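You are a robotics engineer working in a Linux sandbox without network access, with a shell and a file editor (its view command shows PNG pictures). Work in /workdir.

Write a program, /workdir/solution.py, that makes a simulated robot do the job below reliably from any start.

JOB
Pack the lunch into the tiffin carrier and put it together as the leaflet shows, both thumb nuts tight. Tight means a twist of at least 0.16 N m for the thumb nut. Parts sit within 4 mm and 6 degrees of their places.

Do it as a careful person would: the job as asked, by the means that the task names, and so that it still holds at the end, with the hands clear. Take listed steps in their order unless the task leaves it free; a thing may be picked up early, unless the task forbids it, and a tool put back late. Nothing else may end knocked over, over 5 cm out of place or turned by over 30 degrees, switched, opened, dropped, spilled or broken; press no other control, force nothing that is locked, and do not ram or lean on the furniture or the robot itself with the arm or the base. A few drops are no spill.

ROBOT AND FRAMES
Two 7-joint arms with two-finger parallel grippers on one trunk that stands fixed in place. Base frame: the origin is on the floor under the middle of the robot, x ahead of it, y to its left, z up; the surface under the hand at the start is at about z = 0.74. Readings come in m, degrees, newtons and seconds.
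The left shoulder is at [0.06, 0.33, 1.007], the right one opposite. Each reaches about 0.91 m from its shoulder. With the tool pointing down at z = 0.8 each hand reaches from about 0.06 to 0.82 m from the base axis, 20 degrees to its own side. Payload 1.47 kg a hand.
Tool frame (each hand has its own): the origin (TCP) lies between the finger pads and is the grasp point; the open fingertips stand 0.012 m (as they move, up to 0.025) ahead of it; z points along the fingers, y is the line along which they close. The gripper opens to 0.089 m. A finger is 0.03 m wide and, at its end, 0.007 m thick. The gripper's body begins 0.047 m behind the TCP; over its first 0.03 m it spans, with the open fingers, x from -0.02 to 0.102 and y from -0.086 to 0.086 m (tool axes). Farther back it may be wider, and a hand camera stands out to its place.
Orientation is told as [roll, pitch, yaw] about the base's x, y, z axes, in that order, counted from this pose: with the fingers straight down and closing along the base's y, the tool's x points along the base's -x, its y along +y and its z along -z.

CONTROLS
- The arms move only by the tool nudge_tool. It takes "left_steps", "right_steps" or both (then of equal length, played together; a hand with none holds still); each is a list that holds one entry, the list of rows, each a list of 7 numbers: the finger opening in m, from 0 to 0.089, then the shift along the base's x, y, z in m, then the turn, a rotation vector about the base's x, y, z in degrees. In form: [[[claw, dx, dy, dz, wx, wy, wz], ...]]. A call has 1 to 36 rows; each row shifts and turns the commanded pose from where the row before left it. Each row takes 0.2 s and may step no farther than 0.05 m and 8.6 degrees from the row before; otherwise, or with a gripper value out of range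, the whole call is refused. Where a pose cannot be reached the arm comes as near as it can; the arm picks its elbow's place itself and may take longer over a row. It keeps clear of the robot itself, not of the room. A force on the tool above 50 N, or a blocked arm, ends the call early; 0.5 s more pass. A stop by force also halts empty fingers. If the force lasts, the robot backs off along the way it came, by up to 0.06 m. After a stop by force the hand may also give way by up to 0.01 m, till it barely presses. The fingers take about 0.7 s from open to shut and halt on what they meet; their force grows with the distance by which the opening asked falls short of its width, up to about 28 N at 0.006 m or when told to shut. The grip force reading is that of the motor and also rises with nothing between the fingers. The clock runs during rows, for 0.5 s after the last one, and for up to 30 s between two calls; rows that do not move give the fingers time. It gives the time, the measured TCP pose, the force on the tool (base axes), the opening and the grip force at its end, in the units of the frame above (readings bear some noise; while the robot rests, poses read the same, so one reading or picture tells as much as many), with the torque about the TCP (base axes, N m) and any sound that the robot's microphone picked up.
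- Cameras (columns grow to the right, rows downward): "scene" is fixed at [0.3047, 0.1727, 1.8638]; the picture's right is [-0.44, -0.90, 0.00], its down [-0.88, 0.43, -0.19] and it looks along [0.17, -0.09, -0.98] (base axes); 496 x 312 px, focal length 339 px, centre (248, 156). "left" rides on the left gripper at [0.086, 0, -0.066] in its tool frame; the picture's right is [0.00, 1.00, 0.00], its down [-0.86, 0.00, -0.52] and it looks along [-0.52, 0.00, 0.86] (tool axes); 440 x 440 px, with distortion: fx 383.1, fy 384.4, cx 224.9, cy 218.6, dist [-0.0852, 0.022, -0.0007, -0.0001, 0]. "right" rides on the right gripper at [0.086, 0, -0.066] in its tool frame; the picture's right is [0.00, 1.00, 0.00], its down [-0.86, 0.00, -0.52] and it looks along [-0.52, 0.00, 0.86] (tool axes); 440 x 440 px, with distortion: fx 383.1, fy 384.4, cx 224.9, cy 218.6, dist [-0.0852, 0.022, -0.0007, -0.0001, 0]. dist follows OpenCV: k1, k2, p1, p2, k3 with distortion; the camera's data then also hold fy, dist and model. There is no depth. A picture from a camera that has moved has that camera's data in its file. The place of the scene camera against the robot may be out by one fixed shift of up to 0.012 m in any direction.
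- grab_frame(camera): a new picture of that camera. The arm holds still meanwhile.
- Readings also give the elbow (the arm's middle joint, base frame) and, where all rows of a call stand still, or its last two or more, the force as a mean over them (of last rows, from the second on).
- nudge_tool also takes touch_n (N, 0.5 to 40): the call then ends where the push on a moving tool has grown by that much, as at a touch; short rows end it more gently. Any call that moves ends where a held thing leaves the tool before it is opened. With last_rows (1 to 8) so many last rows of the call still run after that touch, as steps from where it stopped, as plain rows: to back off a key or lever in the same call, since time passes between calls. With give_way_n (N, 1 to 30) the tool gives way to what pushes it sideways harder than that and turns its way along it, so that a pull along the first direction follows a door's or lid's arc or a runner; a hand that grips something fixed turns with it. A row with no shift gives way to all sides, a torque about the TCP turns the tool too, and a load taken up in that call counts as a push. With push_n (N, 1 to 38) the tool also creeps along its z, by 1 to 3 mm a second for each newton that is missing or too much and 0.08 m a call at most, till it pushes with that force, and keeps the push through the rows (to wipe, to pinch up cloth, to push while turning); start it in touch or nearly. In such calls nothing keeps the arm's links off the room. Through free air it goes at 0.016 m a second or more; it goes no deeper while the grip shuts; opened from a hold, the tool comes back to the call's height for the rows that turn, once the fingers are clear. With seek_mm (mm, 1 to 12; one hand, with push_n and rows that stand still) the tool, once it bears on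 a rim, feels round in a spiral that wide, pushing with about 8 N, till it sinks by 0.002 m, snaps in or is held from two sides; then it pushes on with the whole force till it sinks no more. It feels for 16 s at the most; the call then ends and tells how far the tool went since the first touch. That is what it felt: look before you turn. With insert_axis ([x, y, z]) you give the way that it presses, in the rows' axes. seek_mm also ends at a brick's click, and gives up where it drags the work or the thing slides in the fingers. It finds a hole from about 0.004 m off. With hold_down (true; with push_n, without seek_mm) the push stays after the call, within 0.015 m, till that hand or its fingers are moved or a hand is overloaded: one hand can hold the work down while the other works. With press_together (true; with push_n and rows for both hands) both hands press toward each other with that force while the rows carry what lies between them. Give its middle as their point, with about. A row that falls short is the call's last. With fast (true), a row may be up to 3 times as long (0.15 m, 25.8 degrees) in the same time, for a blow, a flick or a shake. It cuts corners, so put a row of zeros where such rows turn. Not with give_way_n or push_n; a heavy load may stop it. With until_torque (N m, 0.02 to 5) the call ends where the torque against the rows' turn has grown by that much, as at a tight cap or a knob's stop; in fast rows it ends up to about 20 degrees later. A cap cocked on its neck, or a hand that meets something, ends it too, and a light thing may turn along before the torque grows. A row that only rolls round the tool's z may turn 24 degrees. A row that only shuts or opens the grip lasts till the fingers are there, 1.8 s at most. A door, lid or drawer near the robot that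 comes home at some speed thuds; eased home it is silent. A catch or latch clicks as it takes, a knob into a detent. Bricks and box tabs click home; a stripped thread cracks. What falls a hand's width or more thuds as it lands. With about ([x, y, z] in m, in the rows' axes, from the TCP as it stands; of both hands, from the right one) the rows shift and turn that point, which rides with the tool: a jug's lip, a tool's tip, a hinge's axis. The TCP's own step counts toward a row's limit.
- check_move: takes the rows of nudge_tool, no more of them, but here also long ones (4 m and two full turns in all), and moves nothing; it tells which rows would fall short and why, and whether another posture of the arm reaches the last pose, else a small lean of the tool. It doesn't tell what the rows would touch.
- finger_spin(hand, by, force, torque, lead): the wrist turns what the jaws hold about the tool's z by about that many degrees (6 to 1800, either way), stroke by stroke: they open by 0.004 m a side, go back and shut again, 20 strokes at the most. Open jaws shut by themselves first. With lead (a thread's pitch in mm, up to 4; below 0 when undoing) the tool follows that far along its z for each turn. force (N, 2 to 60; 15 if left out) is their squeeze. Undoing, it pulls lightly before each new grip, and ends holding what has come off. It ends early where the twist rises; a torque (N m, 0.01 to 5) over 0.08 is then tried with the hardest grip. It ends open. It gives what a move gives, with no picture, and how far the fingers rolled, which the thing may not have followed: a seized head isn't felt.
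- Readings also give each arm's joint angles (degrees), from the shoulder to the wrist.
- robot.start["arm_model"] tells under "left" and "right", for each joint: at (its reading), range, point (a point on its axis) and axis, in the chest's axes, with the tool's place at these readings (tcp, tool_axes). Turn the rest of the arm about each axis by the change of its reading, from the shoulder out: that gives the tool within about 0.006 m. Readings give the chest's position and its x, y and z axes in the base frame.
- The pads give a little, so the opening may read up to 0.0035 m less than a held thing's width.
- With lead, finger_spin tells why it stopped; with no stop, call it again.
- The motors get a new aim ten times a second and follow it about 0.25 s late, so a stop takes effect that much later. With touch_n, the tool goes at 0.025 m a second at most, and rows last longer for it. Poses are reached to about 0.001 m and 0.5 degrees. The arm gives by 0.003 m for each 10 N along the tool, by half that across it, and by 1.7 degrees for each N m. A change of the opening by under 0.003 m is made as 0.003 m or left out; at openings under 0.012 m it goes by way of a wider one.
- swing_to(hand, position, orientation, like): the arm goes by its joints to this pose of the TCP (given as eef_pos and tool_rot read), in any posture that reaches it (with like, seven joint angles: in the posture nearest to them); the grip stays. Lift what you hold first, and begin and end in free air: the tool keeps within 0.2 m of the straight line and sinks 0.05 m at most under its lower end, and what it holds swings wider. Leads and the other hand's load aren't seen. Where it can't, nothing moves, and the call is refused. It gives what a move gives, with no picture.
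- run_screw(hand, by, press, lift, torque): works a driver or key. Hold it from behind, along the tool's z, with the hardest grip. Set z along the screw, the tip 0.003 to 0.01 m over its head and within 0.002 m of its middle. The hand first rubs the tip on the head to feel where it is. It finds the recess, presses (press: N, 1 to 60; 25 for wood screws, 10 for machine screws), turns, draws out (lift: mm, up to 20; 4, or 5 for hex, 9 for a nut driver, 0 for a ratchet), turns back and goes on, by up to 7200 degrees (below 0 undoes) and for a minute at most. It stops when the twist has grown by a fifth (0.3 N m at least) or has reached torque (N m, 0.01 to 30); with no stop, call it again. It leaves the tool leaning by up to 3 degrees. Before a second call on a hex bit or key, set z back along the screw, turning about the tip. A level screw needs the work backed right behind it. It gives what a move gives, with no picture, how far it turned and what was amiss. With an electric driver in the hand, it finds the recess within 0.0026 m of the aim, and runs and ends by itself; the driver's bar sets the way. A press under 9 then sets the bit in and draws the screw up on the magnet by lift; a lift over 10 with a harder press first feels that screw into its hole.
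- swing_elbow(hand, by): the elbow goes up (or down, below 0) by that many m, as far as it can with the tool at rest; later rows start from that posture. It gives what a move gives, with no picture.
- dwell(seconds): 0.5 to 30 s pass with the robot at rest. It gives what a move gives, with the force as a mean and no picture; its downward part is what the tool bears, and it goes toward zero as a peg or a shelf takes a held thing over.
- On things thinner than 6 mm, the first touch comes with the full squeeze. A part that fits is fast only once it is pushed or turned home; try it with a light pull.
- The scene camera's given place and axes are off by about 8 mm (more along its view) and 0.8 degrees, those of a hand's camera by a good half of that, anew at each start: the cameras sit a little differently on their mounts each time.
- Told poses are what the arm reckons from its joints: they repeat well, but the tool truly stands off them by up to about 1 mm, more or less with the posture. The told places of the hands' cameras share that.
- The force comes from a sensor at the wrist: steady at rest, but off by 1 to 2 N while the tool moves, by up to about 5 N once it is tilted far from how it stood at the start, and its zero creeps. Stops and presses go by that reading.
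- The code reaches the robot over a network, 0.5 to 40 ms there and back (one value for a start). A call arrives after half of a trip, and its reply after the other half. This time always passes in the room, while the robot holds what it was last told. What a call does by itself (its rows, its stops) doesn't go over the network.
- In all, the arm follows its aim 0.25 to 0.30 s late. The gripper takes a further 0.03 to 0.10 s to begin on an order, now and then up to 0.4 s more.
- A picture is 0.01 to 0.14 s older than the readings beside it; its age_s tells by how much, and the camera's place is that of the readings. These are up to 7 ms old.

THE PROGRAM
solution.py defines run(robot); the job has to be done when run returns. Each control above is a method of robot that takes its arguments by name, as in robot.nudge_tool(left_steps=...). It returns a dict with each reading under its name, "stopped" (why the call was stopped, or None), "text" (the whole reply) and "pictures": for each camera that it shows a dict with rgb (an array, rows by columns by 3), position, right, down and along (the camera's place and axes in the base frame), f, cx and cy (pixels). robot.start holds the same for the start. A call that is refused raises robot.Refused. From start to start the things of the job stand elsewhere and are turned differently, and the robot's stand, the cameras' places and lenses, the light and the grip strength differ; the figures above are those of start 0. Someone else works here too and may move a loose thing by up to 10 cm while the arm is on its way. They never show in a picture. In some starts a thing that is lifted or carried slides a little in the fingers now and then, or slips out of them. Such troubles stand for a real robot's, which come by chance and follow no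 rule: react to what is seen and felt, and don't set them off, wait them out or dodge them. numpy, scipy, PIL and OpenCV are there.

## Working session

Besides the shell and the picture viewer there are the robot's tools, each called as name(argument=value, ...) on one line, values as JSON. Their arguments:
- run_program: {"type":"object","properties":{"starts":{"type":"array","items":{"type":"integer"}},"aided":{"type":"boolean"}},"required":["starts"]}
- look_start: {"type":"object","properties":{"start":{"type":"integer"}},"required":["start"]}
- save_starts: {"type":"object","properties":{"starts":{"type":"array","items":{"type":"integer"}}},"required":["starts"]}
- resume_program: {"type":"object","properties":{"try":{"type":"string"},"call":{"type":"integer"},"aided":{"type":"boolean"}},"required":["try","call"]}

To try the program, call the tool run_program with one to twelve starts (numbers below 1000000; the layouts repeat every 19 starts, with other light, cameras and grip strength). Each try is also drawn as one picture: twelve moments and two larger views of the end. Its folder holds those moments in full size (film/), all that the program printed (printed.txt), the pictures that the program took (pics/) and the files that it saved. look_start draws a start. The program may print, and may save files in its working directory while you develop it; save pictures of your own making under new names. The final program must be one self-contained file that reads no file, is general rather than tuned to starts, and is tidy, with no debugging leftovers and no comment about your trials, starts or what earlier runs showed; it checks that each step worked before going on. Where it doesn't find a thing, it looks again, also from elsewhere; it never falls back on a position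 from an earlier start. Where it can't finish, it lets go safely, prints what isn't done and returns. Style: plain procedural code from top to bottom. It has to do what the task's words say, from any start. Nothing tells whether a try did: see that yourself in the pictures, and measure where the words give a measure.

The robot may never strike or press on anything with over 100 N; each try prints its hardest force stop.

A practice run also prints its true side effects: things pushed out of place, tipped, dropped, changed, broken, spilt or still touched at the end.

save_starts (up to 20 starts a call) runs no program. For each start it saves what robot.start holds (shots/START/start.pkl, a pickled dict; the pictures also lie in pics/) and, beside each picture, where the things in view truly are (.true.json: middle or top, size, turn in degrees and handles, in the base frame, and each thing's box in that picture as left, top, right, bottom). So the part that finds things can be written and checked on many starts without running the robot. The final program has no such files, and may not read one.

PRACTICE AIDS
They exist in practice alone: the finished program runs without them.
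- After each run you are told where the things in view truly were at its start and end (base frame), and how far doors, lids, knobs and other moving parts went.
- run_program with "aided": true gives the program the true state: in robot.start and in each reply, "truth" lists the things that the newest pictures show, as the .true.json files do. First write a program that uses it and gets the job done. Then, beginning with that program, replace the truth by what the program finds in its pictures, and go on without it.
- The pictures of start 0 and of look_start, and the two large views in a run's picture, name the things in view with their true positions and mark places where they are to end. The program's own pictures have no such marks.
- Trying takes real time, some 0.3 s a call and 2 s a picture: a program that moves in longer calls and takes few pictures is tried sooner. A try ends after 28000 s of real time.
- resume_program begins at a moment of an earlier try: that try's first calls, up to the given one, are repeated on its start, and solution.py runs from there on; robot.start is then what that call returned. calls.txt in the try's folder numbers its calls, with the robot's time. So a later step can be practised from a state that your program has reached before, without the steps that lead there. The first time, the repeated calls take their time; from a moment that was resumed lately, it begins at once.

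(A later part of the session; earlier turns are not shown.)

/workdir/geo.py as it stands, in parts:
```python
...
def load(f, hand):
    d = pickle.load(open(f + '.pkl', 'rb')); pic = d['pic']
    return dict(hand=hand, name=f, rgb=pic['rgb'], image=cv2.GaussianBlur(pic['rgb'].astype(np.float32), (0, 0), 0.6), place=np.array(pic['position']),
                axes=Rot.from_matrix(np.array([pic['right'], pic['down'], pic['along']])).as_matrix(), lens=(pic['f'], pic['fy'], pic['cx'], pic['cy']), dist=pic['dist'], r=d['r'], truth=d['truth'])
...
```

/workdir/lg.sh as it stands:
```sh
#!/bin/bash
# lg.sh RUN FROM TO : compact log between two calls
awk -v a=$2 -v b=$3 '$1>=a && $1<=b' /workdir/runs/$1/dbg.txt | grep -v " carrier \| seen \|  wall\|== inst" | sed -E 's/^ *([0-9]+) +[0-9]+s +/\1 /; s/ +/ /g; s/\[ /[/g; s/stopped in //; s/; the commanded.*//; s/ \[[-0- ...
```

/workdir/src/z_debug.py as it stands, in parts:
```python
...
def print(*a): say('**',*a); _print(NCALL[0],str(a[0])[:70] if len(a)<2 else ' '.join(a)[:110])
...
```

```bash
cd /workdir && cat > t14.py <<'EOF'
from dev import *
import re
for s in sys.argv[1:]:
    run='runs/'+s; L=pickle.load(open(run+'/log.pkl','rb')); txt=open(run+'/dbg.txt').read(); c0=int(re.search(r'(\d+) +\d+s == tighten',txt)[1]); o=[]
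    spins=[(int(m[1]),m[2],m[3],m[4]) for m in re.finditer(r'(\d+) +\d+s +spin 0.21 (\S+) \d+ \[[^\]]*\] (\[[^\]]*\]) (\[[^\]]*\])',txt)]
    for i,l in enumerate(L):
        if l['call']>c0 and (i+1==len(L) or L[i+1]['call']>l['call']+6):
            T={}
            for k in L[i-2:i+1]:
                for t in k['truth']: T[t['name']+('' if 'nut' not in t['name'] else 'AB'[t['centre'][1]>[u for u in k['truth'] if 'lid' in u['name']][0]['centre'][1]])]=t
            f=T['tiffin lid']['yaw'] if 'carrying handle' not in T else T['carrying handle']['yaw']
            sp=next((x for x in spins if x[0]>l['call']),('','','',''))
            o.append('%s r%s M%s'%(' '.join('%.0f'%((T[k]['yaw']-f)%360) for k in('thumb nutA','thumb nutB') if k in T),sp[1],sp[2].split(',')[-1][:-1]))
    print(s,' | '.join(o))
EOF
python t14.py 029_start2 029_start5 029_start9 029_start4 029_start10; grep "spin 0.21" runs/029_start5/dbg.txt | cut -c1-150 | head -6
```

```text
029_start2 74 138 r163.0 M 0.03 | 342 138 r11.0 M 0.03 | 342 129 r17.0 M 0.03 | 342 129 r21.0 M 0.03 | 342 126 r17.0 M 0.03 | 342 126 r21.0 M 0.02 | 342 125 r17.0 M 0.03 | 342 125 r21.0 M 0.03 | 342 125 r17.0 M 0.03 | 342 125 r21.0 M 0.03 | 342 125 r21.0 M 0.03 | 342 125 r22.0 M 0.02
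029_start5 168 344 r138.0 M -0.01 | 69 344 r20.0 M 0.03 | 69 338 r401.0 M -0.01 | 67 337 r21.0 M 0.01 | 68 338 r402.0 M -0.02 | 66 337 r21.0 M 0.02 | 67 337 r22.0 M -0.01 | 66 337 r21.0 M 0.03 | 66 337 r153.0 M -0.01 | 66 337 r21.0 M 0.04 | 66 336 r253.0 M -0.01 | 80 336 r21.0 M 0.03
029_start9 32 110 r163.0 M 0.01 | 323 110 r31.0 M -0.01 | 322 88 r20.0 M 0.0 | 322 88 r1.0 M -0.01 | 323 87 r17.0 M 0.0 | 322 86 r1.0 M 0.0 | 323 85 r15.0 M -0.01 | 323 85 r17.0 M -0.01 | 323 83 r17.0 M -0.01 | 322 83 r17.0 M -0.01 | 322 83 r112.0 M -0.01 | 322 83 r17.0 M -0.02
029_start4 136 54 r115.0 M 0.01 | 136 323 r1.0 M 0.01 | 127 323 r11.0 M 0.0
029_start10 80 193 r41.0 M 0.0 | 20 193 r31.0 M 0.0 | 21 168 r0.0 M 0.01 | 19 168 r1.0 M 0.0
1150 1744s   spin 0.21 138.0 3 [0.5163, -0.0227, 0.9519] [-0.12, 0.05, -0.01] [0.5, 1.0, 0.5]
1177 1788s   spin 0.21 20.0 2 [0.4739, 0.1266, 0.9524] [0.02, 0.04, 0.03] [0.4, -0.2, 0.2]
1204 1882s   spin 0.21 401.0 8 [0.5162, -0.0227, 0.9525] [-0.16, 0.1, -0.01] [0.9, 1.3, 0.5]
1225 1922s   spin 0.21 21.0 2 [0.4746, 0.1269, 0.9526] [0.01, 0.01, 0.01] [0.2, -0.2, 0.3]
1252 2003s   spin 0.21 402.0 7 [0.5147, -0.022, 0.9514] [-0.11, 0.12, -0.02] [0.9, 1.0, 0.5]
1279 2049s   spin 0.21 21.0 2 [0.4748, 0.1271, 0.953] [0.02, 0.05, 0.02] [0.3, -0.3, 0.3]
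```

```bash
cd /workdir && ./lg.sh 029_start8 200 275 | cut -c1-120; echo ...; ./lg.sh 029_start8 560 720; echo ...; ./lg.sh 029_start8 900 1170 | grep -v "near\|lower"
```

```text
202 take left green tier fit True c0.02 at [0.422 0.504 0.776] err [0.1 -0. 0. ] y-0.4 t0/0 gap 0.0053 26.5
205 held 42 moved [-0.2 -0.2 -3.1] [-0.3 0.5 -0.1] m0.72 [0.3 0.4 1.4] y-0.0 t1/0
215 lower 10.5 left -0.6 z 0.9565
219 lower 152.2 left 7.2 z 0.8117
221 held 43 moved [0.3 0.2 -4.4] [0.1 -0.2 0. ] m0.72 [0.3 0.3 0.1] y-0.0 t0/0
237 confirm green tier m0.90 fit [0.4 -0.7 -0.4] -0 t0 seat [0.1 0.9 0. ] y0.0 t0/0
253 look right parcel 1 at [0.321 -0.183 0.754] err [-0.9 -0.6 -5. ] y-0.4 t0/19
269 look left parcel 1 at [0.323 -0.181 0.758] err [0.7 0.6 -1.3] y-0.4 t12/19
269 ** Setback: there is no way to take the parcel 1.
...
571 look left red pot at [0.404 -0.048 0.766] err [0.4 0.2 0.5] y0.0 t0/0
579 near red pot True 117 m0.75 d0.9
593 take left red pot fit True c0.00 at [0.404 -0.048 0.766] err [0.4 0.1 0.5] y0.0 t0/0 gap 0.0413 18.3
596 held 118 moved [0. 0. 0.] [0. -0. -0.] m0.09 [3.8 -2.3 -0.3] y0.0 t0/7
606 lower 111.4 left 3.3 z 0.8419
622 confirm red pot m0.82 fit [-3.7 -1.2 -0.9] -0 t1 seat [3.1 -2.1 0.5] y0.0 t0/0
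622 ** Setback: the red pot does not sit at its place.
676 confirm red pot m0.82 fit [-3.4 -1.2 -1.4] -0 t1 seat [3. -2.1 0.5] y0.0 t0/0
692 look right red pot at [0.478 0.124 0.815] err [-0.1 0.5 0.5] y0.0 t0/0
700 near red pot True 144 m0.73 d0.5
714 take right red pot move True c0.89 at [0.478 0.124 0.815] err [-0.1 0.3 0.5] y0.0 t0/0 gap 0.0413 17.8
718 held 145 moved [-0. 0. 0.] [-0. 0. 0.] m0.03 [-0.4 0.2 0.8] y0.0 t0/0
...
926 confirm pink tier m0.81 fit [0.3 -1.1 -0.3] -0 t0 seat [0.6 0.9 0. ] y-0.1 t0/0
942 look right noodles at [0.501 0.005 0.765] err [0.1 -0.2 0. ] y-3.0 t0/0
966 take right noodles move True c1.01 at [0.502 0.004 0.765] err [0.6 -0.5 0. ] y0.8 t0/0 gap 0.0499 3.8
970 held 186 moved [0. 0. 0.] [0. -0. -0.] m0.00 [0.9 -0.2 0.4] y-0.0 t0/0
981 put noodles [0.4 -0.046 0.751]
982 stop swing_to stopped (right hand): the arm was blocked (forearm on something outside)
982 ** Setback: the right arm did not arrive: stopped (right hand): the arm was blocked (forearm on something outside)
987 stop swing_to stopped (right hand): the arm was blocked (forearm on something outside)
987 ** Setback: the right arm did not arrive: stopped (right hand): the arm was blocked (forearm on something outside)
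1048 look left noodles at [0.4 -0.046 0.765] err [-0.4 -1.3 0. ] y0.1 t0/0
1056 take left noodles fit False c0.05 at [0.4 -0.047 0.765] err [0. -2.1 0. ] y0.4 t0/0 gap 0.0703 0.1
1074 look left noodles at [0.393 -0.112 0.765] err [0.2 -2.4 0. ] y1.6 t0/0
1096 take left noodles fit True c0.04 at [0.393 -0.112 0.765] err [-0.3 -1.7 0. ] y3.2 t0/0 gap 0.0504 4.5
1099 held 214 moved [0. -0. 0.] [-0. 0. -0.] m0.08 [1.6 -0.7 6.1] y-0.1 t0/1
1123 confirm noodles m1.02 fit [-2.5 -0.3 0. ] -1 t0 seat [1.6 -1. 0. ] y-0.0 t0/0
1139 look right lid at [0.51 -0.18 0.764] err [0.2 -0. 0.5] y0.0 t0/0
1161 take right lid fit True c0.00 at [0.51 -0.18 0.764] err [0.1 -0.1 0.5] y0.0 t0/0 gap 0.0209 28.0
1164 held 225 moved [0.5 -0.1 -1.3] [0.2 0.7 0. ] m0.91 [0.2 -0.4 -0.7] y0.0 t1/0
1168 held 226 moved [-0.1 -0.1 0.3] [0.1 -0.4 0. ] m0.92 [0.3 0.1 -0. ] y0.0 t0/1
```

```bash
cd /workdir && ./lg.sh 029_start8 1480 2330 | grep -v "near\|lower 10.5 left [4-9]" | cut -c1-125
```

```text
1490 held 283 moved [0. -0.3 0.2] [0.1 -0. -0. ] m0.96 [0.9 -0.1 0.7] y0.0 t0/2
1503 held 284 moved [0.1 0.2 -0.1] [0.1 0. -0. ] m0.96 [0.7 -0.4 0.8] y0.0 t0/2
1516 held 285 moved [-0.1 -0.3 -0.1] [-0.1 0.2 -0. ] m0.94 [0.5 -0.5 0. ] y0.0 t0/2
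1529 held 286 moved [-0. 0.1 0.2] [-0. -0. 0.] m0.94 [0.7 0.1 0.1] y0.0 t0/1
1542 held 287 moved [0.1 0.2 -0.3] [0. 0.1 -0. ] m0.96 [-0. 0. -0.2] y0.0 t0/2
1555 held 288 moved [-0.2 -0.1 0.3] [0. -0. -0.] m0.88 [0.1 0.1 0.6] y0.0 t0/1
1568 held 289 moved [-0.1 0.2 -0.1] [-0.1 0.2 -0. ] m0.94 [-0.1 -0.2 0.5] y0.0 t0/1
1575 held 290 moved [0.1 0.1 -0.2] [-0.1 0.2 -0. ] m0.96 [0.1 -0.2 -0.1] y0.0 t0/2
1588 held 291 moved [-0.1 -0.5 0. ] [0. 0. -0.] m0.90 [0.1 0.3 0.3] y0.0 t0/1
1601 held 292 moved [0.1 0. -0.1] [-0.1 0.1 -0. ] m0.92 [0.3 -0.7 0.8] y0.0 t0/2
1614 held 293 moved [-0.1 0.3 0.1] [0. -0.2 0. ] m0.93 [0.2 0.1 0.5] y0.0 t0/1
1614 ** Setback: the nut 1 does not go onto the rods.
1619 held 294 moved [0.1 -0.4 -0. ] [-0.1 -0. 0. ] m0.94 [0.5 -0.5 0.5] y0.0 t0/1
1629 lower 28.0 left 2.9 z 0.7796
1636 put nut 1 [0.496 -0.046 0.75 ]
1690 confirm nut 1 m0.24 fit [-1.8 -0.4 -1.9] 0 t11 seat [13.4 126.1 173. ] y0.0 t0/0
1705 look right nut 1 at [0.496 -0.045 0.757] err [0.7 -0.3 0. ] y0.0 t0/0
1727 take right nut 1 fit True c0.00 at [0.496 -0.045 0.757] err [0.6 -0.5 0. ] y0.0 t0/0 gap 0.024 27.6
1730 held 318 moved [1. 0.5 0. ] [-0.1 -1.1 0. ] m0.96 [0.3 0.1 0.4] y0.0 t1/0
1730 rod [0.2 -0.1] m0.54
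1740 lower 10.5 left 0.1 z 0.9596
1741 lower 5.0 left 2.9 z 0.9575
1751 spin 0.06 1060.0 7 [0.5071, 0.0785, 0.9559]
1752 spin 0.06 890.0 6 [0.5084, 0.0789, 0.9535]
1753 stop finger_spin the twist at the wrist rose to the torque asked for
1753 spin 0.06 196.0 4 [0.5081, 0.0789, 0.9525]
1768 confirm nut 1 m0.87 fit [0.1 0.2 -0. ] -2 t1 seat [-0.4 -0.5 -0. ] y0.0 t0/0
1783 look right nut 2 at [0.349 0.197 0.747] err [0.3 0.2 0. ] y0.0 t0/0
1805 take right nut 2 move True c0.57 at [0.349 0.197 0.747] err [0.4 0.1 0. ] y0.0 t0/0 gap 0.024 27.6
1806 ** Setback: the nut 2 slipped out of the fingers.
1851 survey nut 2 [-1. -0. 0.] 0 180
1866 look right nut 2 at [0.822 -0.35 0.747] err [-1.4 -0.3 0. ] y0.0 t0/180
1888 take right nut 2 move True c0.64 at [0.822 -0.35 0.747] err [-1.4 -0.3 0. ] y0.0 t0/180 gap 0.024 28.3
1892 held 349 moved [1.5 -0.3 -3.8] [0.2 -2.1 0.1] m0.77 [-0.2 -0.1 -4. ] y0.0 t2/180
1902 lower 28.0 left 0.5 z 0.7819
1909 put nut 2 [0.496 -0.046 0.75 ]
1924 look right nut 2 at [0.496 -0.047 0.753] y-0 t1
1938 ** Setback: the nut 2 slipped out of the fingers.
1986 survey nut 2 [1. 0. 0.] 0 180
2001 look right nut 2 at [0.495 -0.046 0.753] err [0.1 -0.5 -4.4] y0.0 t1/180
2023 take right nut 2 fit True c0.12 at [0.495 -0.046 0.753] err [0. -0.4 -4.3] y0.0 t1/180 gap 0.024 27.7
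2026 held 377 moved [0.3 -0.9 0.5] [-0.1 -0.8 0. ] m0.61 [0.4 -0.1 -4. ] y0.0 t1/179
2026 rod [2.3 2.5] m0.48
2036 lower 10.5 left 1.4 z 0.9638
2037 lower 6.7 left 6.7 z 0.9638
2047 stop finger_spin the jaws are shut, and hold nothing
2047 spin 0.06 0.0 0 [0.4241, 0.2093, 0.962]
2047 ** Setback: the nut did not come tight: the jaws are shut, and hold nothing.
2093 survey nut 2 [0. 0. 0.] 0 180
2102 confirm nut 2 m0.18 fit [-0.6 -1.9 -0.4] 0 t5 seat [-84.9 127.8 -0. ] y0.0 t0/0
2118 look left nut 2 at [0.551 0.339 0.753] err [-0.1 0. -4.4] y0.0 t1/180
2140 take left nut 2 fit True c0.12 at [0.551 0.339 0.753] err [-0.1 -0.2 -3.8] y0.0 t1/180 gap 0.024 27.5
2143 held 401 moved [1. -0.7 1.1] [-0. -0.4 0. ] m0.59 [1. -0.6 -2.8] y0.0 t1/179
2143 rod [-0.8 -0.1] m0.67
2153 lower 10.5 left -0.2 z 0.9611
2154 lower 5.0 left -0.0 z 0.9561
2164 spin 0.06 1050.0 7 [0.4203, 0.2061, 0.9502]
2165 stop finger_spin the twist at the wrist rose to the torque asked for
2165 spin 0.06 840.0 7 [0.42, 0.2048, 0.9473]
2178 confirm nut 2 m0.78 fit [-0.4 1.3 -3.6] -1 t1 seat [-0.7 -0.8 -1. ] y0.0 t0/180
2178 ** Setback: the nut 2 does not sit at its place.
2229 survey nut 2 [201. 394. -5.] 99 180
2238 confirm nut 2 m0.78 fit [-0.7 0.7 -3.4] -1 t1 seat [-0.2 -0.5 -1. ] y0.0 t0/180
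2253 ** Setback: the nut 2 is not where it was.
2297 survey nut 2 [382. -117. -178.] 96 0
2307 confirm nut 2 m0.77 fit [-0.3 1.4 -3.4] -2 t1 seat [-1. -0.9 -1. ] y0.0 t0/180
2323 ** Setback: the nut 2 is not where it was.
```

```bash
cd /workdir && wc -l src/*.py && cat mk.sh && cat src/a_base.py
```

```text
  362 src/a_base.py
   59 src/b_camera.py
  267 src/c_edges.py
  240 src/d_find.py
  132 src/e_look.py
  269 src/f_handle.py
  382 src/g_job.py
   61 src/z_collect.py
   94 src/z_debug.py
   15 src/z_drops.py
   13 src/z_exp.py
 1894 total
#!/bin/bash
cd /workdir; cat src/a_base.py src/b_camera.py src/c_edges.py src/d_find.py src/e_look.py src/f_handle.py src/g_job.py "$@" > solution.py; python -m py_compile solution.py && wc -l solution.py
"""Packs the lunch into the tiffin carrier and assembles it in the order of the leaflet.

Poses are 4x4 matrices in the base frame. A part's own frame has its origin in the middle of its
underside, z up and x along the line of the rods (for food: along the direction that the jaws do not close in).
"""
import itertools
import re

import cv2
import numpy as np
from scipy.optimize import minimize
from scipy.signal import fftconvolve
from scipy.spatial.transform import Rotation

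HANDS = ("left", "right")
SIDE = {"left": 1, "right": -1}
ACROSS = {"left": 0.17, "right": 0.28}  # how far a hand may cross to the side of the other one, which is parked there
SHOULDER = {hand: np.array([0.06, 0.33 * SIDE[hand], 1.007]) for hand in HANDS}
TABLE = 0.74
BOARD_THICKNESS = 0.01
TRAVEL_HEIGHT = 1.0
IDLE_OPENING = 0.089
CAMERA = np.array([0.086, 0.0, -0.066])
SIGHT = np.array([-0.42, 0.0, 0.907])
ROD_OFFSET = 0.077
ROD_TOP = 0.1965
UP = np.array([0.0, 0.0, 1.0])
SEATS = {  # the parts in the leaflet's order, with the height of each one's underside over that of the frame
    "green tier": 0.005, "parcel 1": 0.012, "parcel 2": 0.012, "yellow tier": 0.053, "red pot": 0.06, "blue pot": 0.06,
    "pink tier": 0.101, "noodles": 0.108, "lid": 0.147, "handle": 0.143, "nut 1": 0.183, "nut 2": 0.183}

STATE = {"opening": {}, "mount": {hand: np.zeros(8) for hand in HANDS}, "gains": {hand: np.ones(3) for hand in HANDS},
         "packed": {}, "brought": {}, "surveys": 0, "boards": [], "wall": -0.475, "fixtures": np.zeros((0, 3))}
PLACES = {}


class Setback(Exception):
    """A step did not work; the caller may try it again."""


# ---------------------------------------------------------------- geometry

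def shift(x=0.0, y=0.0, z=0.0):
    pose = np.eye(4)
    pose[:3, 3] = x, y, z
    return pose


def turn(x=0.0, y=0.0, z=0.0):
    """Pose turned by a rotation vector in degrees."""
    pose = np.eye(4)
    pose[:3, :3] = cv2.Rodrigues(np.radians([x, y, z]))[0]
    return pose


def varied(pose, change):
    return pose @ shift(*change[:3]) @ turn(*change[3:])


def tool(point, heading, lean=0.0):
    """Tool pose with the camera on the side `heading`; `lean` points the fingers to that side."""
    return shift(*point) @ turn(z=heading) @ turn(x=180) @ turn(y=lean)


def apply(pose, points):
    return points @ pose[:3, :3].T + pose[:3, 3]


def inverse(pose):
    return np.linalg.inv(pose)


def heading_of(vector):
    return np.degrees(np.arctan2(vector[1], vector[0]))


def tilt_of(pose):
    return np.degrees(np.arccos(np.clip(pose[2, 2], -1, 1)))


def rotation_between(start, end):
    return Rotation.from_matrix(end[:3, :3] @ start[:3, :3].T).as_rotvec(degrees=True)


def length(vector):
    return np.linalg.norm(vector, axis=-1)


def ring(radius, z, count=24, x=0.0):
    angle = np.arange(count) * 2 * np.pi / count
    return np.c_[x + radius * np.cos(angle), radius * np.sin(angle), np.full(count, z)]


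def corners(box):
    return np.array(list(itertools.product(*np.reshape(box, (3, 2)))))


def rectangle(size, z=0.0):
    return np.array([(x * size[0] / 2, y * size[1] / 2, z) for x, y in ((1, 1), (1, -1), (-1, -1), (-1, 1))])


# ---------------------------------------------------------------- shapes

def stacked(*layers):
    return np.vstack(layers)


def both_ends(points):
    return np.vstack([points + (ROD_OFFSET, 0, 0), points - (ROD_OFFSET, 0, 0)])


SHAPES = {
    "frame": stacked(ring(0.061, 0.0, 48), both_ends(ring(0.01, 0.005, 8)),
                     *[both_ends(ring(0.003, z, 4)) for z in np.linspace(0.01, ROD_TOP, 24)]),
    "tier": stacked(*[ring(0.062, z, 64) for z in (0.0, 0.018, 0.035, 0.052)], both_ends(ring(0.009, 0.041, 8))),
    "parcel": stacked(*[corners([-0.019, 0.019, -0.026, 0.026, 0, 0.028]) * (a, b, 1) for a in (0, 1) for b in (0, 0.5, 1)]),
    "pot": stacked(ring(0.02, 0.0), ring(0.021, 0.023), ring(0.021, 0.031)),
    "noodles": stacked(*[ring(0.0265, z) * (1.66, 1, 1) for z in (0.0, 0.015, 0.03)]),
    "lid": stacked(ring(0.057, 0.0), ring(0.0622, 0.009, 48), ring(0.04, 0.014), ring(0.0104, 0.029, 8)),
    "handle": stacked(*[both_ends(ring(0.009, z, 8)) for z in (0.0, 0.02, 0.04)],
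                      *[corners([x, x, -0.008, 0.008, 0.04, 0.076 if abs(x) < 0.045 else 0.04]) for x in np.arange(-0.07, 0.071, 0.01)]),
    "nut": stacked(ring(0.007, 0.0, 16), ring(0.012, 0.0045), ring(0.012, 0.014)),
}
DIVIDER = np.linspace((0, -0.058, 0.025), (0, 0.058, 0.025), 30)


def kind_of(name):
    return next(word for word in name.split() if word in SHAPES)


def sort_of(name):
    return name.rstrip(" 12")


def middle(name, pose):
    return apply(pose, SHAPES[kind_of(name)][:, 2].max() / 2 * UP)


def cloud_of(name):
    return apply(PLACES[name], SHAPES[kind_of(name)])


def top_part():
    """The uppermost round part of the carrier as it stands."""
    return ["frame", *[name for name in STATE["packed"] if kind_of(name) in ("tier", "lid")]][-1]


def fingertip(opening):
    """How far the fingertips stand ahead of the TCP."""
    return 0.025 - 0.013 * (opening / 0.089) ** 3.1


def finger_boxes(opening):
    tip, inner = fingertip(opening), opening / 2
    layers = [(0.015, 0.007, tip - 0.010, tip), (0.015, 0.014, tip - 0.036, tip - 0.010),
              (0.015, 0.03, tip - 0.06, tip - 0.036), (0.01, 0.05, -0.1, tip - 0.06)]
    return [[-x, x, *sorted((side * inner, side * (inner + y))), back, front] for x, y, back, front in layers for side in (1, -1)]


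def gripper_boxes(opening):
    """Boxes (x from, x to, y from, y to, z from, z to) round fingers, body, camera, its strut and the wrist."""
    return np.array(finger_boxes(opening) + [
        [-0.025, 0.025, -0.052, 0.052, -0.08, -0.045], [-0.056, 0.038, -0.052, 0.052, -0.15, -0.078],
        [0.073, 0.109, -0.013, 0.013, -0.095, -0.059], [0.037, 0.085, -0.006, 0.006, -0.125, -0.085],
        [-0.04, 0.04, -0.04, 0.04, -0.18, -0.15], [-0.05, 0.05, -0.05, 0.05, -0.3, -0.18]])


# ---------------------------------------------------------------- room to move in

def table_height(points, margin=0.0):
    """Height of the table or board at each point, with the boards grown by a margin."""
    height = np.full(len(points), TABLE)
    for pose, size in STATE["boards"]:
        local = apply(inverse(pose), points)[:, :2]
        height[(np.abs(local) < size / 2 + margin).all(axis=1)] = TABLE + BOARD_THICKNESS
    return height


def ground_height(points, margin=0.0):
    """Height of what bears a thing at each point: the table, a board or the carrier's top."""
    height = table_height(points, margin)
    if STATE["packed"]:
        top = PLACES[top_part()]
        height[length(points[:, :2] - top[:2, 3]) < 0.062] = top[2, 3] + (0.013 if top_part() == "lid" else 0.007)
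    return height


def obstacles(*ignored):
    divider = [apply(PLACES[top_part()], DIVIDER)] if top_part() in ("green tier", "yellow tier") else []
    return np.vstack([cloud_of(name) for name in PLACES if name not in ignored] + divider + [STATE["fixtures"]])


def in_carrier(name):
    return bool(STATE["packed"]) and length((middle(name, PLACES[name]) - PLACES["frame"][:3, 3])[:2]) < 0.06


def clearance(pose, opening, cloud):
    """Distance from the gripper to the nearest point of a cloud, 0.03 at the most."""
    local = apply(inverse(pose), cloud)
    local = local[(np.abs(local[:, :2]) < 0.14).all(axis=1) & (local[:, 2] < 0.055)][:, None]
    boxes = gripper_boxes(opening)
    return length(np.maximum(np.maximum(boxes[:, ::2] - local, local - boxes[:, 1::2]), 0)).min(initial=0.03)


def posture(hand, pose):
    """Joint angles with the arm in an upright plane, and the distance from shoulder to wrist."""
    upper, fore = 0.2977, 0.3512
    z = pose[:3, 2]
    flange = pose[:3, 3] - 0.247 * z - SHOULDER[hand]
    azimuth = np.arctan2(flange[1], flange[0])
    outward = np.array([np.cos(azimuth), np.sin(azimuth), 0])
    across = np.cross([-outward[1], outward[0], 0], z)
    across = -across / length(across)
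    wrist = flange - 0.076 * across
    span = length(wrist)
    bend = np.arccos(np.clip((span ** 2 - upper ** 2 - fore ** 2) / (2 * upper * fore), -1, 1))
    shoulder = np.arctan2(wrist @ outward, wrist[2]) - np.arctan2(fore * np.sin(bend), upper + fore * np.cos(bend)) - np.radians(10.16)
    elbow = bend + np.radians(22.93)
    pitch = np.arctan2(z @ outward, z[2]) % (2 * np.pi) - shoulder - elbow
    roll = np.arctan2(np.cross(across, pose[:3, 0]) @ z, across @ pose[:3, 0])
    return np.degrees([-SIDE[hand] * azimuth, shoulder, 0, elbow, 0, pitch, -SIDE[hand] * roll]), span


def reachable(hand, pose):
    """True if the arm gets there neither stretched nor folded, clear of the other arm and with its elbow off the wall."""
    if (SIDE[hand] * apply(pose, np.array([(0, 0, 0), (0.05, 0, -0.07), (0, 0, -0.25)]))[:, 1]).min() < -ACROSS[hand]:
        return False
    joints, span = posture(hand, pose)
    elbow_out = -0.295 * np.sin(np.radians(joints[1])) * np.sin(np.radians(joints[0]))
    elbow_room = min(0.15, -0.455 - STATE["wall"]) if hand == "right" else 0.15
    return 0.25 < span < 0.638 and joints[1] > -55 and elbow_out < elbow_room and joints[3] < 172 and abs(joints[6]) < 160


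# ---------------------------------------------------------------- moving

def command(name, **arguments):
    robot = STATE["robot"]
    try:
        STATE["reading"] = getattr(robot, name)(**arguments)
    except robot.Refused as refusal:
        raise Setback(f"{name} was refused: {refusal}")
    stopped = STATE["reading"]["stopped"]
    if STATE.get("hold") and "left the tool" in str(stopped):
        raise Setback(f"the {STATE.pop('hold')['name']} slipped out of the fingers")
    return stopped


def tool_pose(hand):
    reading = STATE["reading"]
    pose = shift(*reading[hand + "_eef_pos"])
    pose[:3, :3] = Rotation.from_euler("xyz", reading[hand + "_tool_rot"], degrees=True).as_matrix()
    return pose @ turn(y=180)


def gap(hand):
    return STATE["reading"][hand + "_finger_gap"]


def play(hand, steps, **options):
    """Runs steps (shift and turn) with the hand's present opening; tells why they stopped, if they did."""
    rows = [[float(value) for value in (STATE["opening"][hand], *step)] for step in steps]
    for first in range(0, len(rows), 36):
        stopped = command("nudge_tool", **{hand + "_steps": [rows[first:first + 36]]}, **options)
        if stopped:
            return stopped
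    return None


def set_opening(hand, opening):
    STATE["opening"][hand] = opening
    play(hand, [np.zeros(6)] * 2)


def move(hand, goal, step=0.035, **options):
    """Straight move that ends at rest."""
    now = tool_pose(hand)
    change = np.r_[goal[:3, 3] - now[:3, 3], rotation_between(now, goal)]
    count = int(max(1, np.ceil(length(change[:3]) / step), np.ceil(length(change[3:]) / 7)))
    return play(hand, [change / count] * count + [np.zeros(6)], **options)


def settle(hand, goal):
    """Moves to a pose as exactly as the arm can."""
    for _ in range(4):
        if move(hand, goal, step=0.02):
            raise Setback(f"the {hand} hand met something")
        play(hand, [np.zeros(6)])
        if length(tool_pose(hand)[:3, 3] - goal[:3, 3]) < 0.0004 and length(rotation_between(tool_pose(hand), goal)) < 0.25:
            return


def swing(hand, goal):
    angles = Rotation.from_matrix((goal @ turn(y=180))[:3, :3]).as_euler("xyz", degrees=True)
    stopped = command("swing_to", hand=hand, position=goal[:3, 3].tolist(), orientation=angles.tolist(),
                      like=posture(hand, goal)[0].tolist())
    if length(tool_pose(hand)[:3, 3] - goal[:3, 3]) > 0.01:
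        raise Setback(f"the {hand} arm did not arrive: {stopped}")


def above(hand, pose, height):
    """The pose raised to a height, and moved toward the shoulder or away from it if the arm needs that."""
    raised = shift(z=max(0.0, height - pose[2, 3])) @ pose
    outward = (raised[:3, 3] - SHOULDER[hand]) * (1, 1, 0)
    options = (shift(*(way * outward / length(outward))) @ raised for way in sorted(np.arange(-30, 31) * 0.005, key=abs))
    return next((option for option in options if reachable(hand, option)), raised)


def rise(hand, height=TRAVEL_HEIGHT):
    for level in (tool_pose(hand)[2, 3] + 0.04, tool_pose(hand)[2, 3] + 0.12, height):
        if tool_pose(hand)[2, 3] < height - 0.005:
            move(hand, above(hand, tool_pose(hand), min(level, height)))


def park_pose(hand):
    return tool((0.36, 0.5, 1.08), 30) if hand == "left" else tool((0.33, max(STATE["wall"] + 0.125, -0.43), 1.12), 0)


def park(hand):
    if length(tool_pose(hand)[:3, 3] - park_pose(hand)[:3, 3]) > 0.015:
        rise(hand)
        swing(hand, park_pose(hand))


def other(hand):
    return HANDS[hand == "left"]


def travel(hand, goal, height=TRAVEL_HEIGHT):
    """Goes up, across over everything on the table, and down to the goal."""
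    park(other(hand))
    rise(hand, height)
    swing(hand, above(hand, goal, height))
    if goal[2, 3] < height and move(hand, goal):
        raise Setback(f"the {hand} hand met something on its way down")


def view_poses(hand, target, count, distances=(), leans=(0, 15, 30, 45), first=0):
    """Reachable tool poses that show the target unhidden from well spread directions."""
    cloud = obstacles()
    screens = cloud[length(cloud - target) > 0.03] - target
    options = []
    for heading, lean in itertools.product(range(first, first + 360, 20), leans):
        pose = tool((0, 0, 0), heading, lean)
        ray, eye = pose[:3, :3] @ SIGHT, pose[:3, :3] @ CAMERA
        lowest = max(0.16, (TRAVEL_HEIGHT + 0.001 + eye[2] - target[2]) / -ray[2])
        hidden = ((screens @ ray < 0) & (length(np.cross(screens, ray)) < 0.012)).sum() > 2
        for distance in distances or (lowest,):
            pose = tool(target - ray * distance - eye, heading, lean)
            inside = SIDE[hand] * (pose[1, 3] - 0.25 * pose[1, 2]) < max(SIDE[hand] * target[1] + 0.03, 0.33)
            if inside and reachable(hand, pose) and clearance(pose, IDLE_OPENING, cloud) > 0.025:
                joints = posture(hand, pose)[0]
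                effort = lean / 200 + abs(joints[6]) / 900 + hidden
                options.append((pose, np.r_[ray, 0.2 * pose[:3, 0], 4 * distance * bool(distances)], effort, joints[6]))
    if len(options) < count:
        raise Setback(f"the {hand} camera cannot be brought to see {target.round(2)}")
    pairs = itertools.combinations(options, 2)
    chosen = list(max(pairs, key=lambda pair: min(0.7, length(pair[0][1] - pair[1][1])) - pair[0][2] - pair[1][2]))
    while len(chosen) < count:
        chosen.append(max(options, key=lambda option: min(length(option[1] - c[1]) for c in chosen) - option[2]))
    chosen.sort(key=lambda option: option[3] * (1 if STATE["reading"][hand + "_joint angles"][6] < 0 else -1))
    return [option[0] for option in chosen]
```

```bash
cd /workdir && cat src/g_job.py
```

```text
# ---------------------------------------------------------------- putting parts in

HOPS = [(0, 0, 0)] + [hop for size in (1, 2) for hop in (
    *[(*point[:2], 0) for point in ring(0.0012 * size, 0, 6)], (0, 0.0006 * size, 0.45 * size), (0, -0.0006 * size, 0.45 * size),
    (0, 0.0006 * size, -0.45 * size), (0, -0.0006 * size, -0.45 * size))]
HOLE_HEIGHT = {"tier": 0.036, "handle": 0.0, "nut": 0.0}
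SIDEWAYS = {"parcel": 0.0285, "pot": 0.028, "nut": ROD_OFFSET}
PARCEL_ROLL = shift(z=0.0165) @ turn(x=7) @ shift(z=-0.014)  # lets the camera's strut pass the rod
SNUG, TIGHT = 0.06, 0.21  # N m
NUT_GRIP_HEIGHT = 0.029


def seats(name):
    """The free places for a part, in the frame's axes."""
    kind = kind_of(name)
    taken = [seat[:3, 3] for other, seat in STATE["packed"].items() if kind_of(other) == kind and kind in SIDEWAYS]
    places = [turn(z=angle) @ shift(SIDEWAYS.get(kind, 0.0), 0, SEATS[name]) for angle in (0, 180)]
    places = [place for place in places if all(length(place[:3, 3] - spot) > 0.03 for spot in taken)]
    return [place @ turn(z=angle) for place in places for angle in (range(0, 360, 30) if kind in ("lid", "nut") else (0,))]


def best_seat(hold):
    """The place that the hand serves most easily with this grip, or None."""
    options = []
    for seat in seats(hold["name"]):
        pose = PLACES["frame"] @ seat @ hold["grip"]
        if reachable(hold["hand"], pose) and reachable(hold["hand"], shift(z=max(0.0, carry_height(hold) - pose[2, 3])) @ pose):
            options.append((abs(posture(hold["hand"], pose)[0][6]) + 300 * length((pose[:3, 3] - PLACES[hold["name"]][:3, 3])[:2]), seat))
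    return min(options, key=lambda option: option[0])[1] if options else None


def plan(name, hands, keep_clear=None):
    """A way to take a part and where to bring it: to its seat if one grip serves for that, else to a free spot."""
    options = holds(name, hands)
    for hold in options if keep_clear is None else ():
        seat = best_seat(hold) if hold["use"] == "fit" else None
        if seat is not None:
            return hold, seat, None
    for hold in options[:12]:
        rest = free_rest(hold, np.vstack([PLACES["frame"][:3, 3], *([] if keep_clear is None else [keep_clear])]))
        if rest is not None:
            return hold, None, rest
    return None


def look_and_plan(name, keep_clear=None):
    """Plans from the near views of the hand that is to take a part; returns the plan and the views."""
    rough = plan(name, HANDS, keep_clear)
    first = rough[0]["hand"] if rough else HANDS[int(PLACES[name][1, 3] < 0.05)]
    for hand in (first, other(first)):
        if keep_clear is None:
            measure_carrier(hand)
        views = look_at(hand, name)
        way = plan(name, (hand,), keep_clear)
        if way:
            return *way, views
    raise Setback(f"there is no way to take the {name}")


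def carrier_seen(hold, view):
    """How well the carrier shows at its place, beside the held part."""
    hidden = outline_mask(view, apply(view["tool"] @ inverse(hold["grip"]), SHAPES[kind_of(hold["name"])]))
    return edge_score([{**view, "free": view["free"] & (hidden == 0)}], PLACES["frame"], edges_of("frame"), 2.0)


def aimed_at_rod(view, goal):
    """A nut's goal moved onto the end of its rod as a near view shows it."""
    start, spread = shift(*goal[:2, 3], PLACES["frame"][2, 3]), np.array([0.002, 0.002, 0.0002, 0, 0, 0])
    pose = fit_edges([view], start, stacked(ROD_END, SLEEVE), spread, (12, 6, 4))
    pose = fit_edges([view], pose, ROD_END, spread / 3, (3, 2.5, 2))
    return shift(*(pose - start)[:2, 3]) @ goal if edge_score([view], pose, ROD_END, 1.0) > 0.4 else goal


def bring_over(hold, goal):
    """Carries a part to above its place and checks there how it is held and where the carrier stands; returns the goal."""
    pose = goal @ hold["grip"]
    travel(hold["hand"], shift(z=max(0.0, carry_height(hold) - pose[2, 3])) @ pose, carry_height(hold))
    view = measure_hold(hold)
    if carrier_seen(hold, view) < 0.3:
        raise Setback("the carrier has moved")
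    return aimed_at_rod(view, goal) if kind_of(hold["name"]) == "nut" else goal


def thread_on(hold, goal):
    """Brings the holes of a part onto the rods, trying round about if it stands on their tips."""
    hand = hold["hand"]
    entry = shift(z=ROD_TOP - SEATS[hold["name"]] - HOLE_HEIGHT[kind_of(hold["name"])] + 0.005)
    for x, y, angle in [hop for hop in HOPS if not hop[2] or kind_of(hold["name"]) != "nut"]:
        settle(hand, entry @ goal @ shift(x, y) @ turn(z=angle) @ hold["grip"])
        if lower(hand, 0.0105) < 0.002:
            return
        move(hand, shift(z=0.007) @ tool_pose(hand))
        measure_hold(hold)
    raise Setback(f"the {hold['name']} does not go onto the rods")


def height_left(hold, goal):
    return tool_pose(hold["hand"])[2, 3] - (goal @ hold["grip"])[2, 3]


def slide_home(hold, goal):
    """Lowers a part onto its seat; where it catches on the way, the hand gives way to the side."""
    hand = hold["hand"]
    for x, y, _ in HOPS[:7]:
        move(hand, shift(x / 2, y / 2) @ tool_pose(hand))
        lower(hand, height_left(hold, goal) + 0.003, 5)
        if height_left(hold, goal) > 0.0015:
            measure_hold(hold)
        if height_left(hold, goal) < 0.0025:
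            return
        move(hand, shift(-x / 2, -y / 2, 0.002) @ tool_pose(hand))
    raise Setback(f"the {hold['name']} does not go down onto its seat")


def lay_in(hold, goal):
    """Lays food or the lid in from above."""
    name, hand = hold["name"], hold["hand"]
    settle(hand, shift(z=max(0.02, 0.95 - (goal @ hold["grip"])[2, 3])) @ goal @ hold["grip"])
    if name == "lid":
        slide_home(hold, goal)
    elif lower(hand, height_left(hold, goal) + 0.002 * (kind_of(name) == "pot")) > 0.014:
        raise Setback(f"the {name} does not go into its tier")


def spin(hand, torque):
    """Turns the nut between the fingers until it resists with a torque; returns the degrees that it took."""
    rolled = 0.0
    for _ in range(5):
        stopped = command("finger_spin", hand=hand, by=1800, lead=1.0, torque=torque, force=15)
        STATE["opening"][hand] = gap(hand)
        rolled += abs(STATE["reading"].get("fingers rolled", 0.0))
        if stopped:
            break
    slipped = re.search(r"at about ([\d.]+) N m", str(stopped))
    if "torque asked for" not in str(stopped) and not (slipped and float(slipped[1]) > 0.85 * torque):
        raise Setback(f"the nut did not come tight: {stopped}")
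    return rolled


def leave_nut(hand):
    set_opening(hand, 0.034)
    move(hand, shift(z=0.03) @ tool_pose(hand), step=0.01)
    rise(hand)
    set_opening(hand, IDLE_OPENING)


def screw_on(hold, goal):
    """Runs a nut down to its seat. The first one is eased off again, since alone it would lever the stack up."""
    hand = hold["hand"]
    lower(hand, height_left(hold, goal) - 0.003, 2.5)
    set_opening(hand, 0.03)
    STATE["hold"] = None
    nut = tool_pose(hand) @ inverse(hold["grip"])
    settle(hand, tool(nut[:3, 3] + NUT_GRIP_HEIGHT * UP, heading_of(tool_pose(hand)[:3, 0])))
    spin(hand, SNUG)
    if hold["name"] == "nut 1":
        set_opening(hand, 0.0)
        move(hand, tool_pose(hand) @ turn(z=-70))
    leave_nut(hand)


def fit_packed(name, views):
    """The pose that the pictures show for a packed part, and how well it fits."""
    views = prepared(name, views, middle(name, PLACES[name]))
    pose = fit_part(name, views, PLACES[name], LEVEL if kind_of(name) in SOFT else FREE, (8, 6, 4, 3, 2.5))
    return pose, match(name, views, pose)


def sits(name, views):
    pose, score = fit_packed(name, views)
    miss = inverse(PLACES[name]) @ pose
    turned = 0 if kind_of(name) in ROUND else abs(heading_of(miss[:3, 0]))
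    return score > 0.35 and length(miss[:3, 3] * (1, 1, 1.6)) < 0.004 and max(turned, tilt_of(miss)) < 6


def confirm(name, seat, hand):
    """Checks in new pictures whether a part sits at its place, and if so notes it as packed."""
    loose, STATE["packed"][name] = PLACES[name], seat
    try:
        if sits(name, measure_carrier(hand)):
            return True
    except Setback as setback:
        print(f"No view of the {name} at its place: {setback}.")
    del STATE["packed"][name]
    PLACES[name] = loose
    return False


def install(name):
    """Brings a part to its place in the carrier, by way of a free spot if it needs another grip."""
    if name in STATE["brought"] and confirm(name, *STATE["brought"][name]):
        return
    if not STATE["packed"]:
        stand_frame()
    for _ in range(8):
        hold, seat, rest, views = look_and_plan(name)
        if not take(hold, views):
            continue
        if seat is None:
            put_down(hold, rest)
            continue
        STATE["brought"][name] = seat, hold["hand"]
        goal = bring_over(hold, PLACES["frame"] @ seat @ (PARCEL_ROLL if kind_of(name) == "parcel" else np.eye(4)))
        if kind_of(name) in HOLE_HEIGHT:
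            thread_on(hold, goal)
        if kind_of(name) == "nut":
            screw_on(hold, goal)
        else:
            (slide_home if kind_of(name) in HOLE_HEIGHT else lay_in)(hold, goal)
            let_go(hold, goal)
        if not confirm(name, seat, hold["hand"]):
            raise Setback(f"the {name} does not sit at its place")
        return
    raise Setback(f"the {name} could not be taken in a useful way")


def turning_grip(name):
    """The hand and the heading with which a nut on its rod is turned most easily."""
    options = []
    for hand, heading in itertools.product(HANDS, range(0, 360, 15)):
        pose = tool(PLACES[name][:3, 3] + NUT_GRIP_HEIGHT * UP, heading)
        if reachable(hand, pose) and reachable(hand, shift(z=0.05) @ pose):
            joints, span = posture(hand, pose)
            options.append((abs(joints[6]) / 900 + span, hand, heading))
    if not options:
        raise Setback(f"the {name} is out of reach")
    return min(options)[1:]


def tighten(name):
    """Tightens a nut; returns the degrees by which it still turned."""
    hand, heading = turning_grip(name)
    pose, score = fit_packed(name, measure_carrier(hand))
    if score < 0.35:
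        raise Setback(f"the {name} is not on its rod")
    grasp = tool((*pose[:2, 3], PLACES[name][2, 3] + NUT_GRIP_HEIGHT), heading)
    travel(hand, shift(z=0.03) @ grasp)
    set_opening(hand, 0.036)
    reach_for(name, hand, grasp, 0.003)
    settle(hand, grasp)
    rolled = spin(hand, TIGHT)
    leave_nut(hand)
    return rolled


# ---------------------------------------------------------------- making room

def workable(pose):
    """True if both hands can serve a carrier that stands at this pose."""
    return all(reachable(hand, tool(apply(pose, np.array([side * ROD_OFFSET, 0, 0.26])), heading_of(side * pose[:3, 0])))
               and reachable(hand, tool(pose[:3, 3] + 0.29 * UP, heading_of(pose[:3, 0]) + 90 * side + 90))
               for hand in HANDS for side in (1, -1))


def stands_level(pose):
    foot = apply(pose, SHAPES["frame"][:64])
    margin = 0.0 if pose is PLACES["frame"] else 0.008
    return tilt_of(pose) < 1 and np.ptp(np.r_[table_height(foot, margin), table_height(foot[:48], -0.02)]) == 0


def in_the_way(spot):
    return [name for name in SEATS if distance_to(spot[None], cloud_of(name))[0] < (0.09 if kind_of(name) in ("tier", "lid") else 0.11)]


def work_place():
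    """Where the carrier is best put together: within the reach of both hands, with as little as may be to move for it."""
    options = []
    poses = [PLACES["frame"]] + [shift(*spot) @ turn(z=90 + np.clip(350 * spot[1], -35, 35)) for spot in level_spots(0.07)]
    for pose in poses:
        reach = max(length((pose[:3, 3] - SHOULDER[hand])[:2]) for hand in HANDS)
        if reach < 0.68 and stands_level(pose):
            moves = sum(1 if kind_of(name) in ("parcel", "pot", "nut", "noodles") else 2.5 for name in in_the_way(pose[:3, 3]))
            options.append((moves + (pose is not PLACES["frame"]) + 20 * max(0, reach - 0.57) + 9 * (not workable(pose)), pose))
    return min(options, key=lambda option: option[0])[1]


def set_aside(name, spot):
    for _ in range(5):
        if name not in in_the_way(spot):
            return
        hold, _, rest, views = look_and_plan(name, spot)
        if take(hold, views):
            put_down(hold, rest)
    raise Setback(f"the {name} is still in the way")


def frame_move(goal):
    """A grip on a rod with which the frame can be brought to a pose, and that pose (or the same turned about)."""
    cloud = obstacles("frame")
    options = [(hold["cost"] + effort(hold["hand"], end @ hold["grip"], 0.024, cloud), hold, end)
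               for hold in holds("frame", HANDS) for end in (goal, goal @ turn(z=180))]
    cost, hold, end = min(options, key=lambda option: option[0], default=(np.inf, None, None))
    if cost == np.inf:
        raise Setback("there is no way to move the frame")
    return hold, end


def stand_frame():
    """Stands the frame where both hands can work on it, with room round it."""
    goal = work_place()
    moving = goal is not PLACES["frame"]
    for name in in_the_way(goal[:3, 3]):
        set_aside(name, goal[:3, 3])
    if moving:
        views = look_at(frame_move(goal)[0]["hand"], "frame")
        hold, end = frame_move(goal)
        if not take(hold, views):
            raise Setback("the frame has moved")
        put_down(hold, end)


# ---------------------------------------------------------------- the job

def free_hands():
    """Sets down what is held, and lifts both hands clear."""
    hold = STATE.get("hold")
    if hold:
        rest = free_rest(hold, PLACES["frame"][None, :3, 3]) if hold["name"] != "frame" else None
        try:
            put_down(hold, hold["part"] if rest is None else rest)
        except Setback:
            STATE["hold"] = None
            lower(hold["hand"], (tool_pose(hold["hand"]) @ inverse(hold["grip"]))[2, 3] - TABLE)
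    STATE["hold"] = None
    for hand in HANDS:
        set_opening(hand, min(IDLE_OPENING, max(gap(hand) + 0.006, 0.015)))
        rise(hand)
        set_opening(hand, IDLE_OPENING)


def take_stock():
    views = survey()
    map_table(views)
    if STATE["packed"]:
        find_carrier(views, TABLE_AREA)
    find_loose_parts(views)


def persist(step, *arguments):
    """Does a step; after a setback it frees the hands, looks round and tries again."""
    for attempt in range(8):
        try:
            if attempt:
                free_hands()
            if attempt and step is not explore:
                take_stock()
            return step(*arguments)
        except Setback as setback:
            print(f"Setback: {setback}.")
    raise Setback(f"gave up after {attempt + 1} attempts")


def tighten_in_turn():
    """Goes from nut to nut until neither of them gives any more."""
    rolls = []
    for name in ("nut 1", "nut 2") * 6:
        rolls.append(persist(tighten, name))
        if len(rolls) > 2 and max(rolls[-2:]) < 15:
            return
    raise Setback("the nuts keep giving")


def run(robot):
    STATE.update(robot=robot, reading=robot.start, hold=None)
    for hand in HANDS:
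        set_opening(hand, IDLE_OPENING)
    try:
        persist(explore)
        for name in SEATS:
            persist(install, name)
        tighten_in_turn()
        print("The carrier is packed and both nuts are tight.")
    except Setback as setback:
        print(f"Not done ({setback}):", ", ".join([name for name in SEATS if name not in STATE["packed"]] + ["tightening the nuts"]))
    try:
        free_hands()
        for hand in HANDS:
            park(hand)
    except Setback as setback:
        print(f"The hands are not parked: {setback}.")
```

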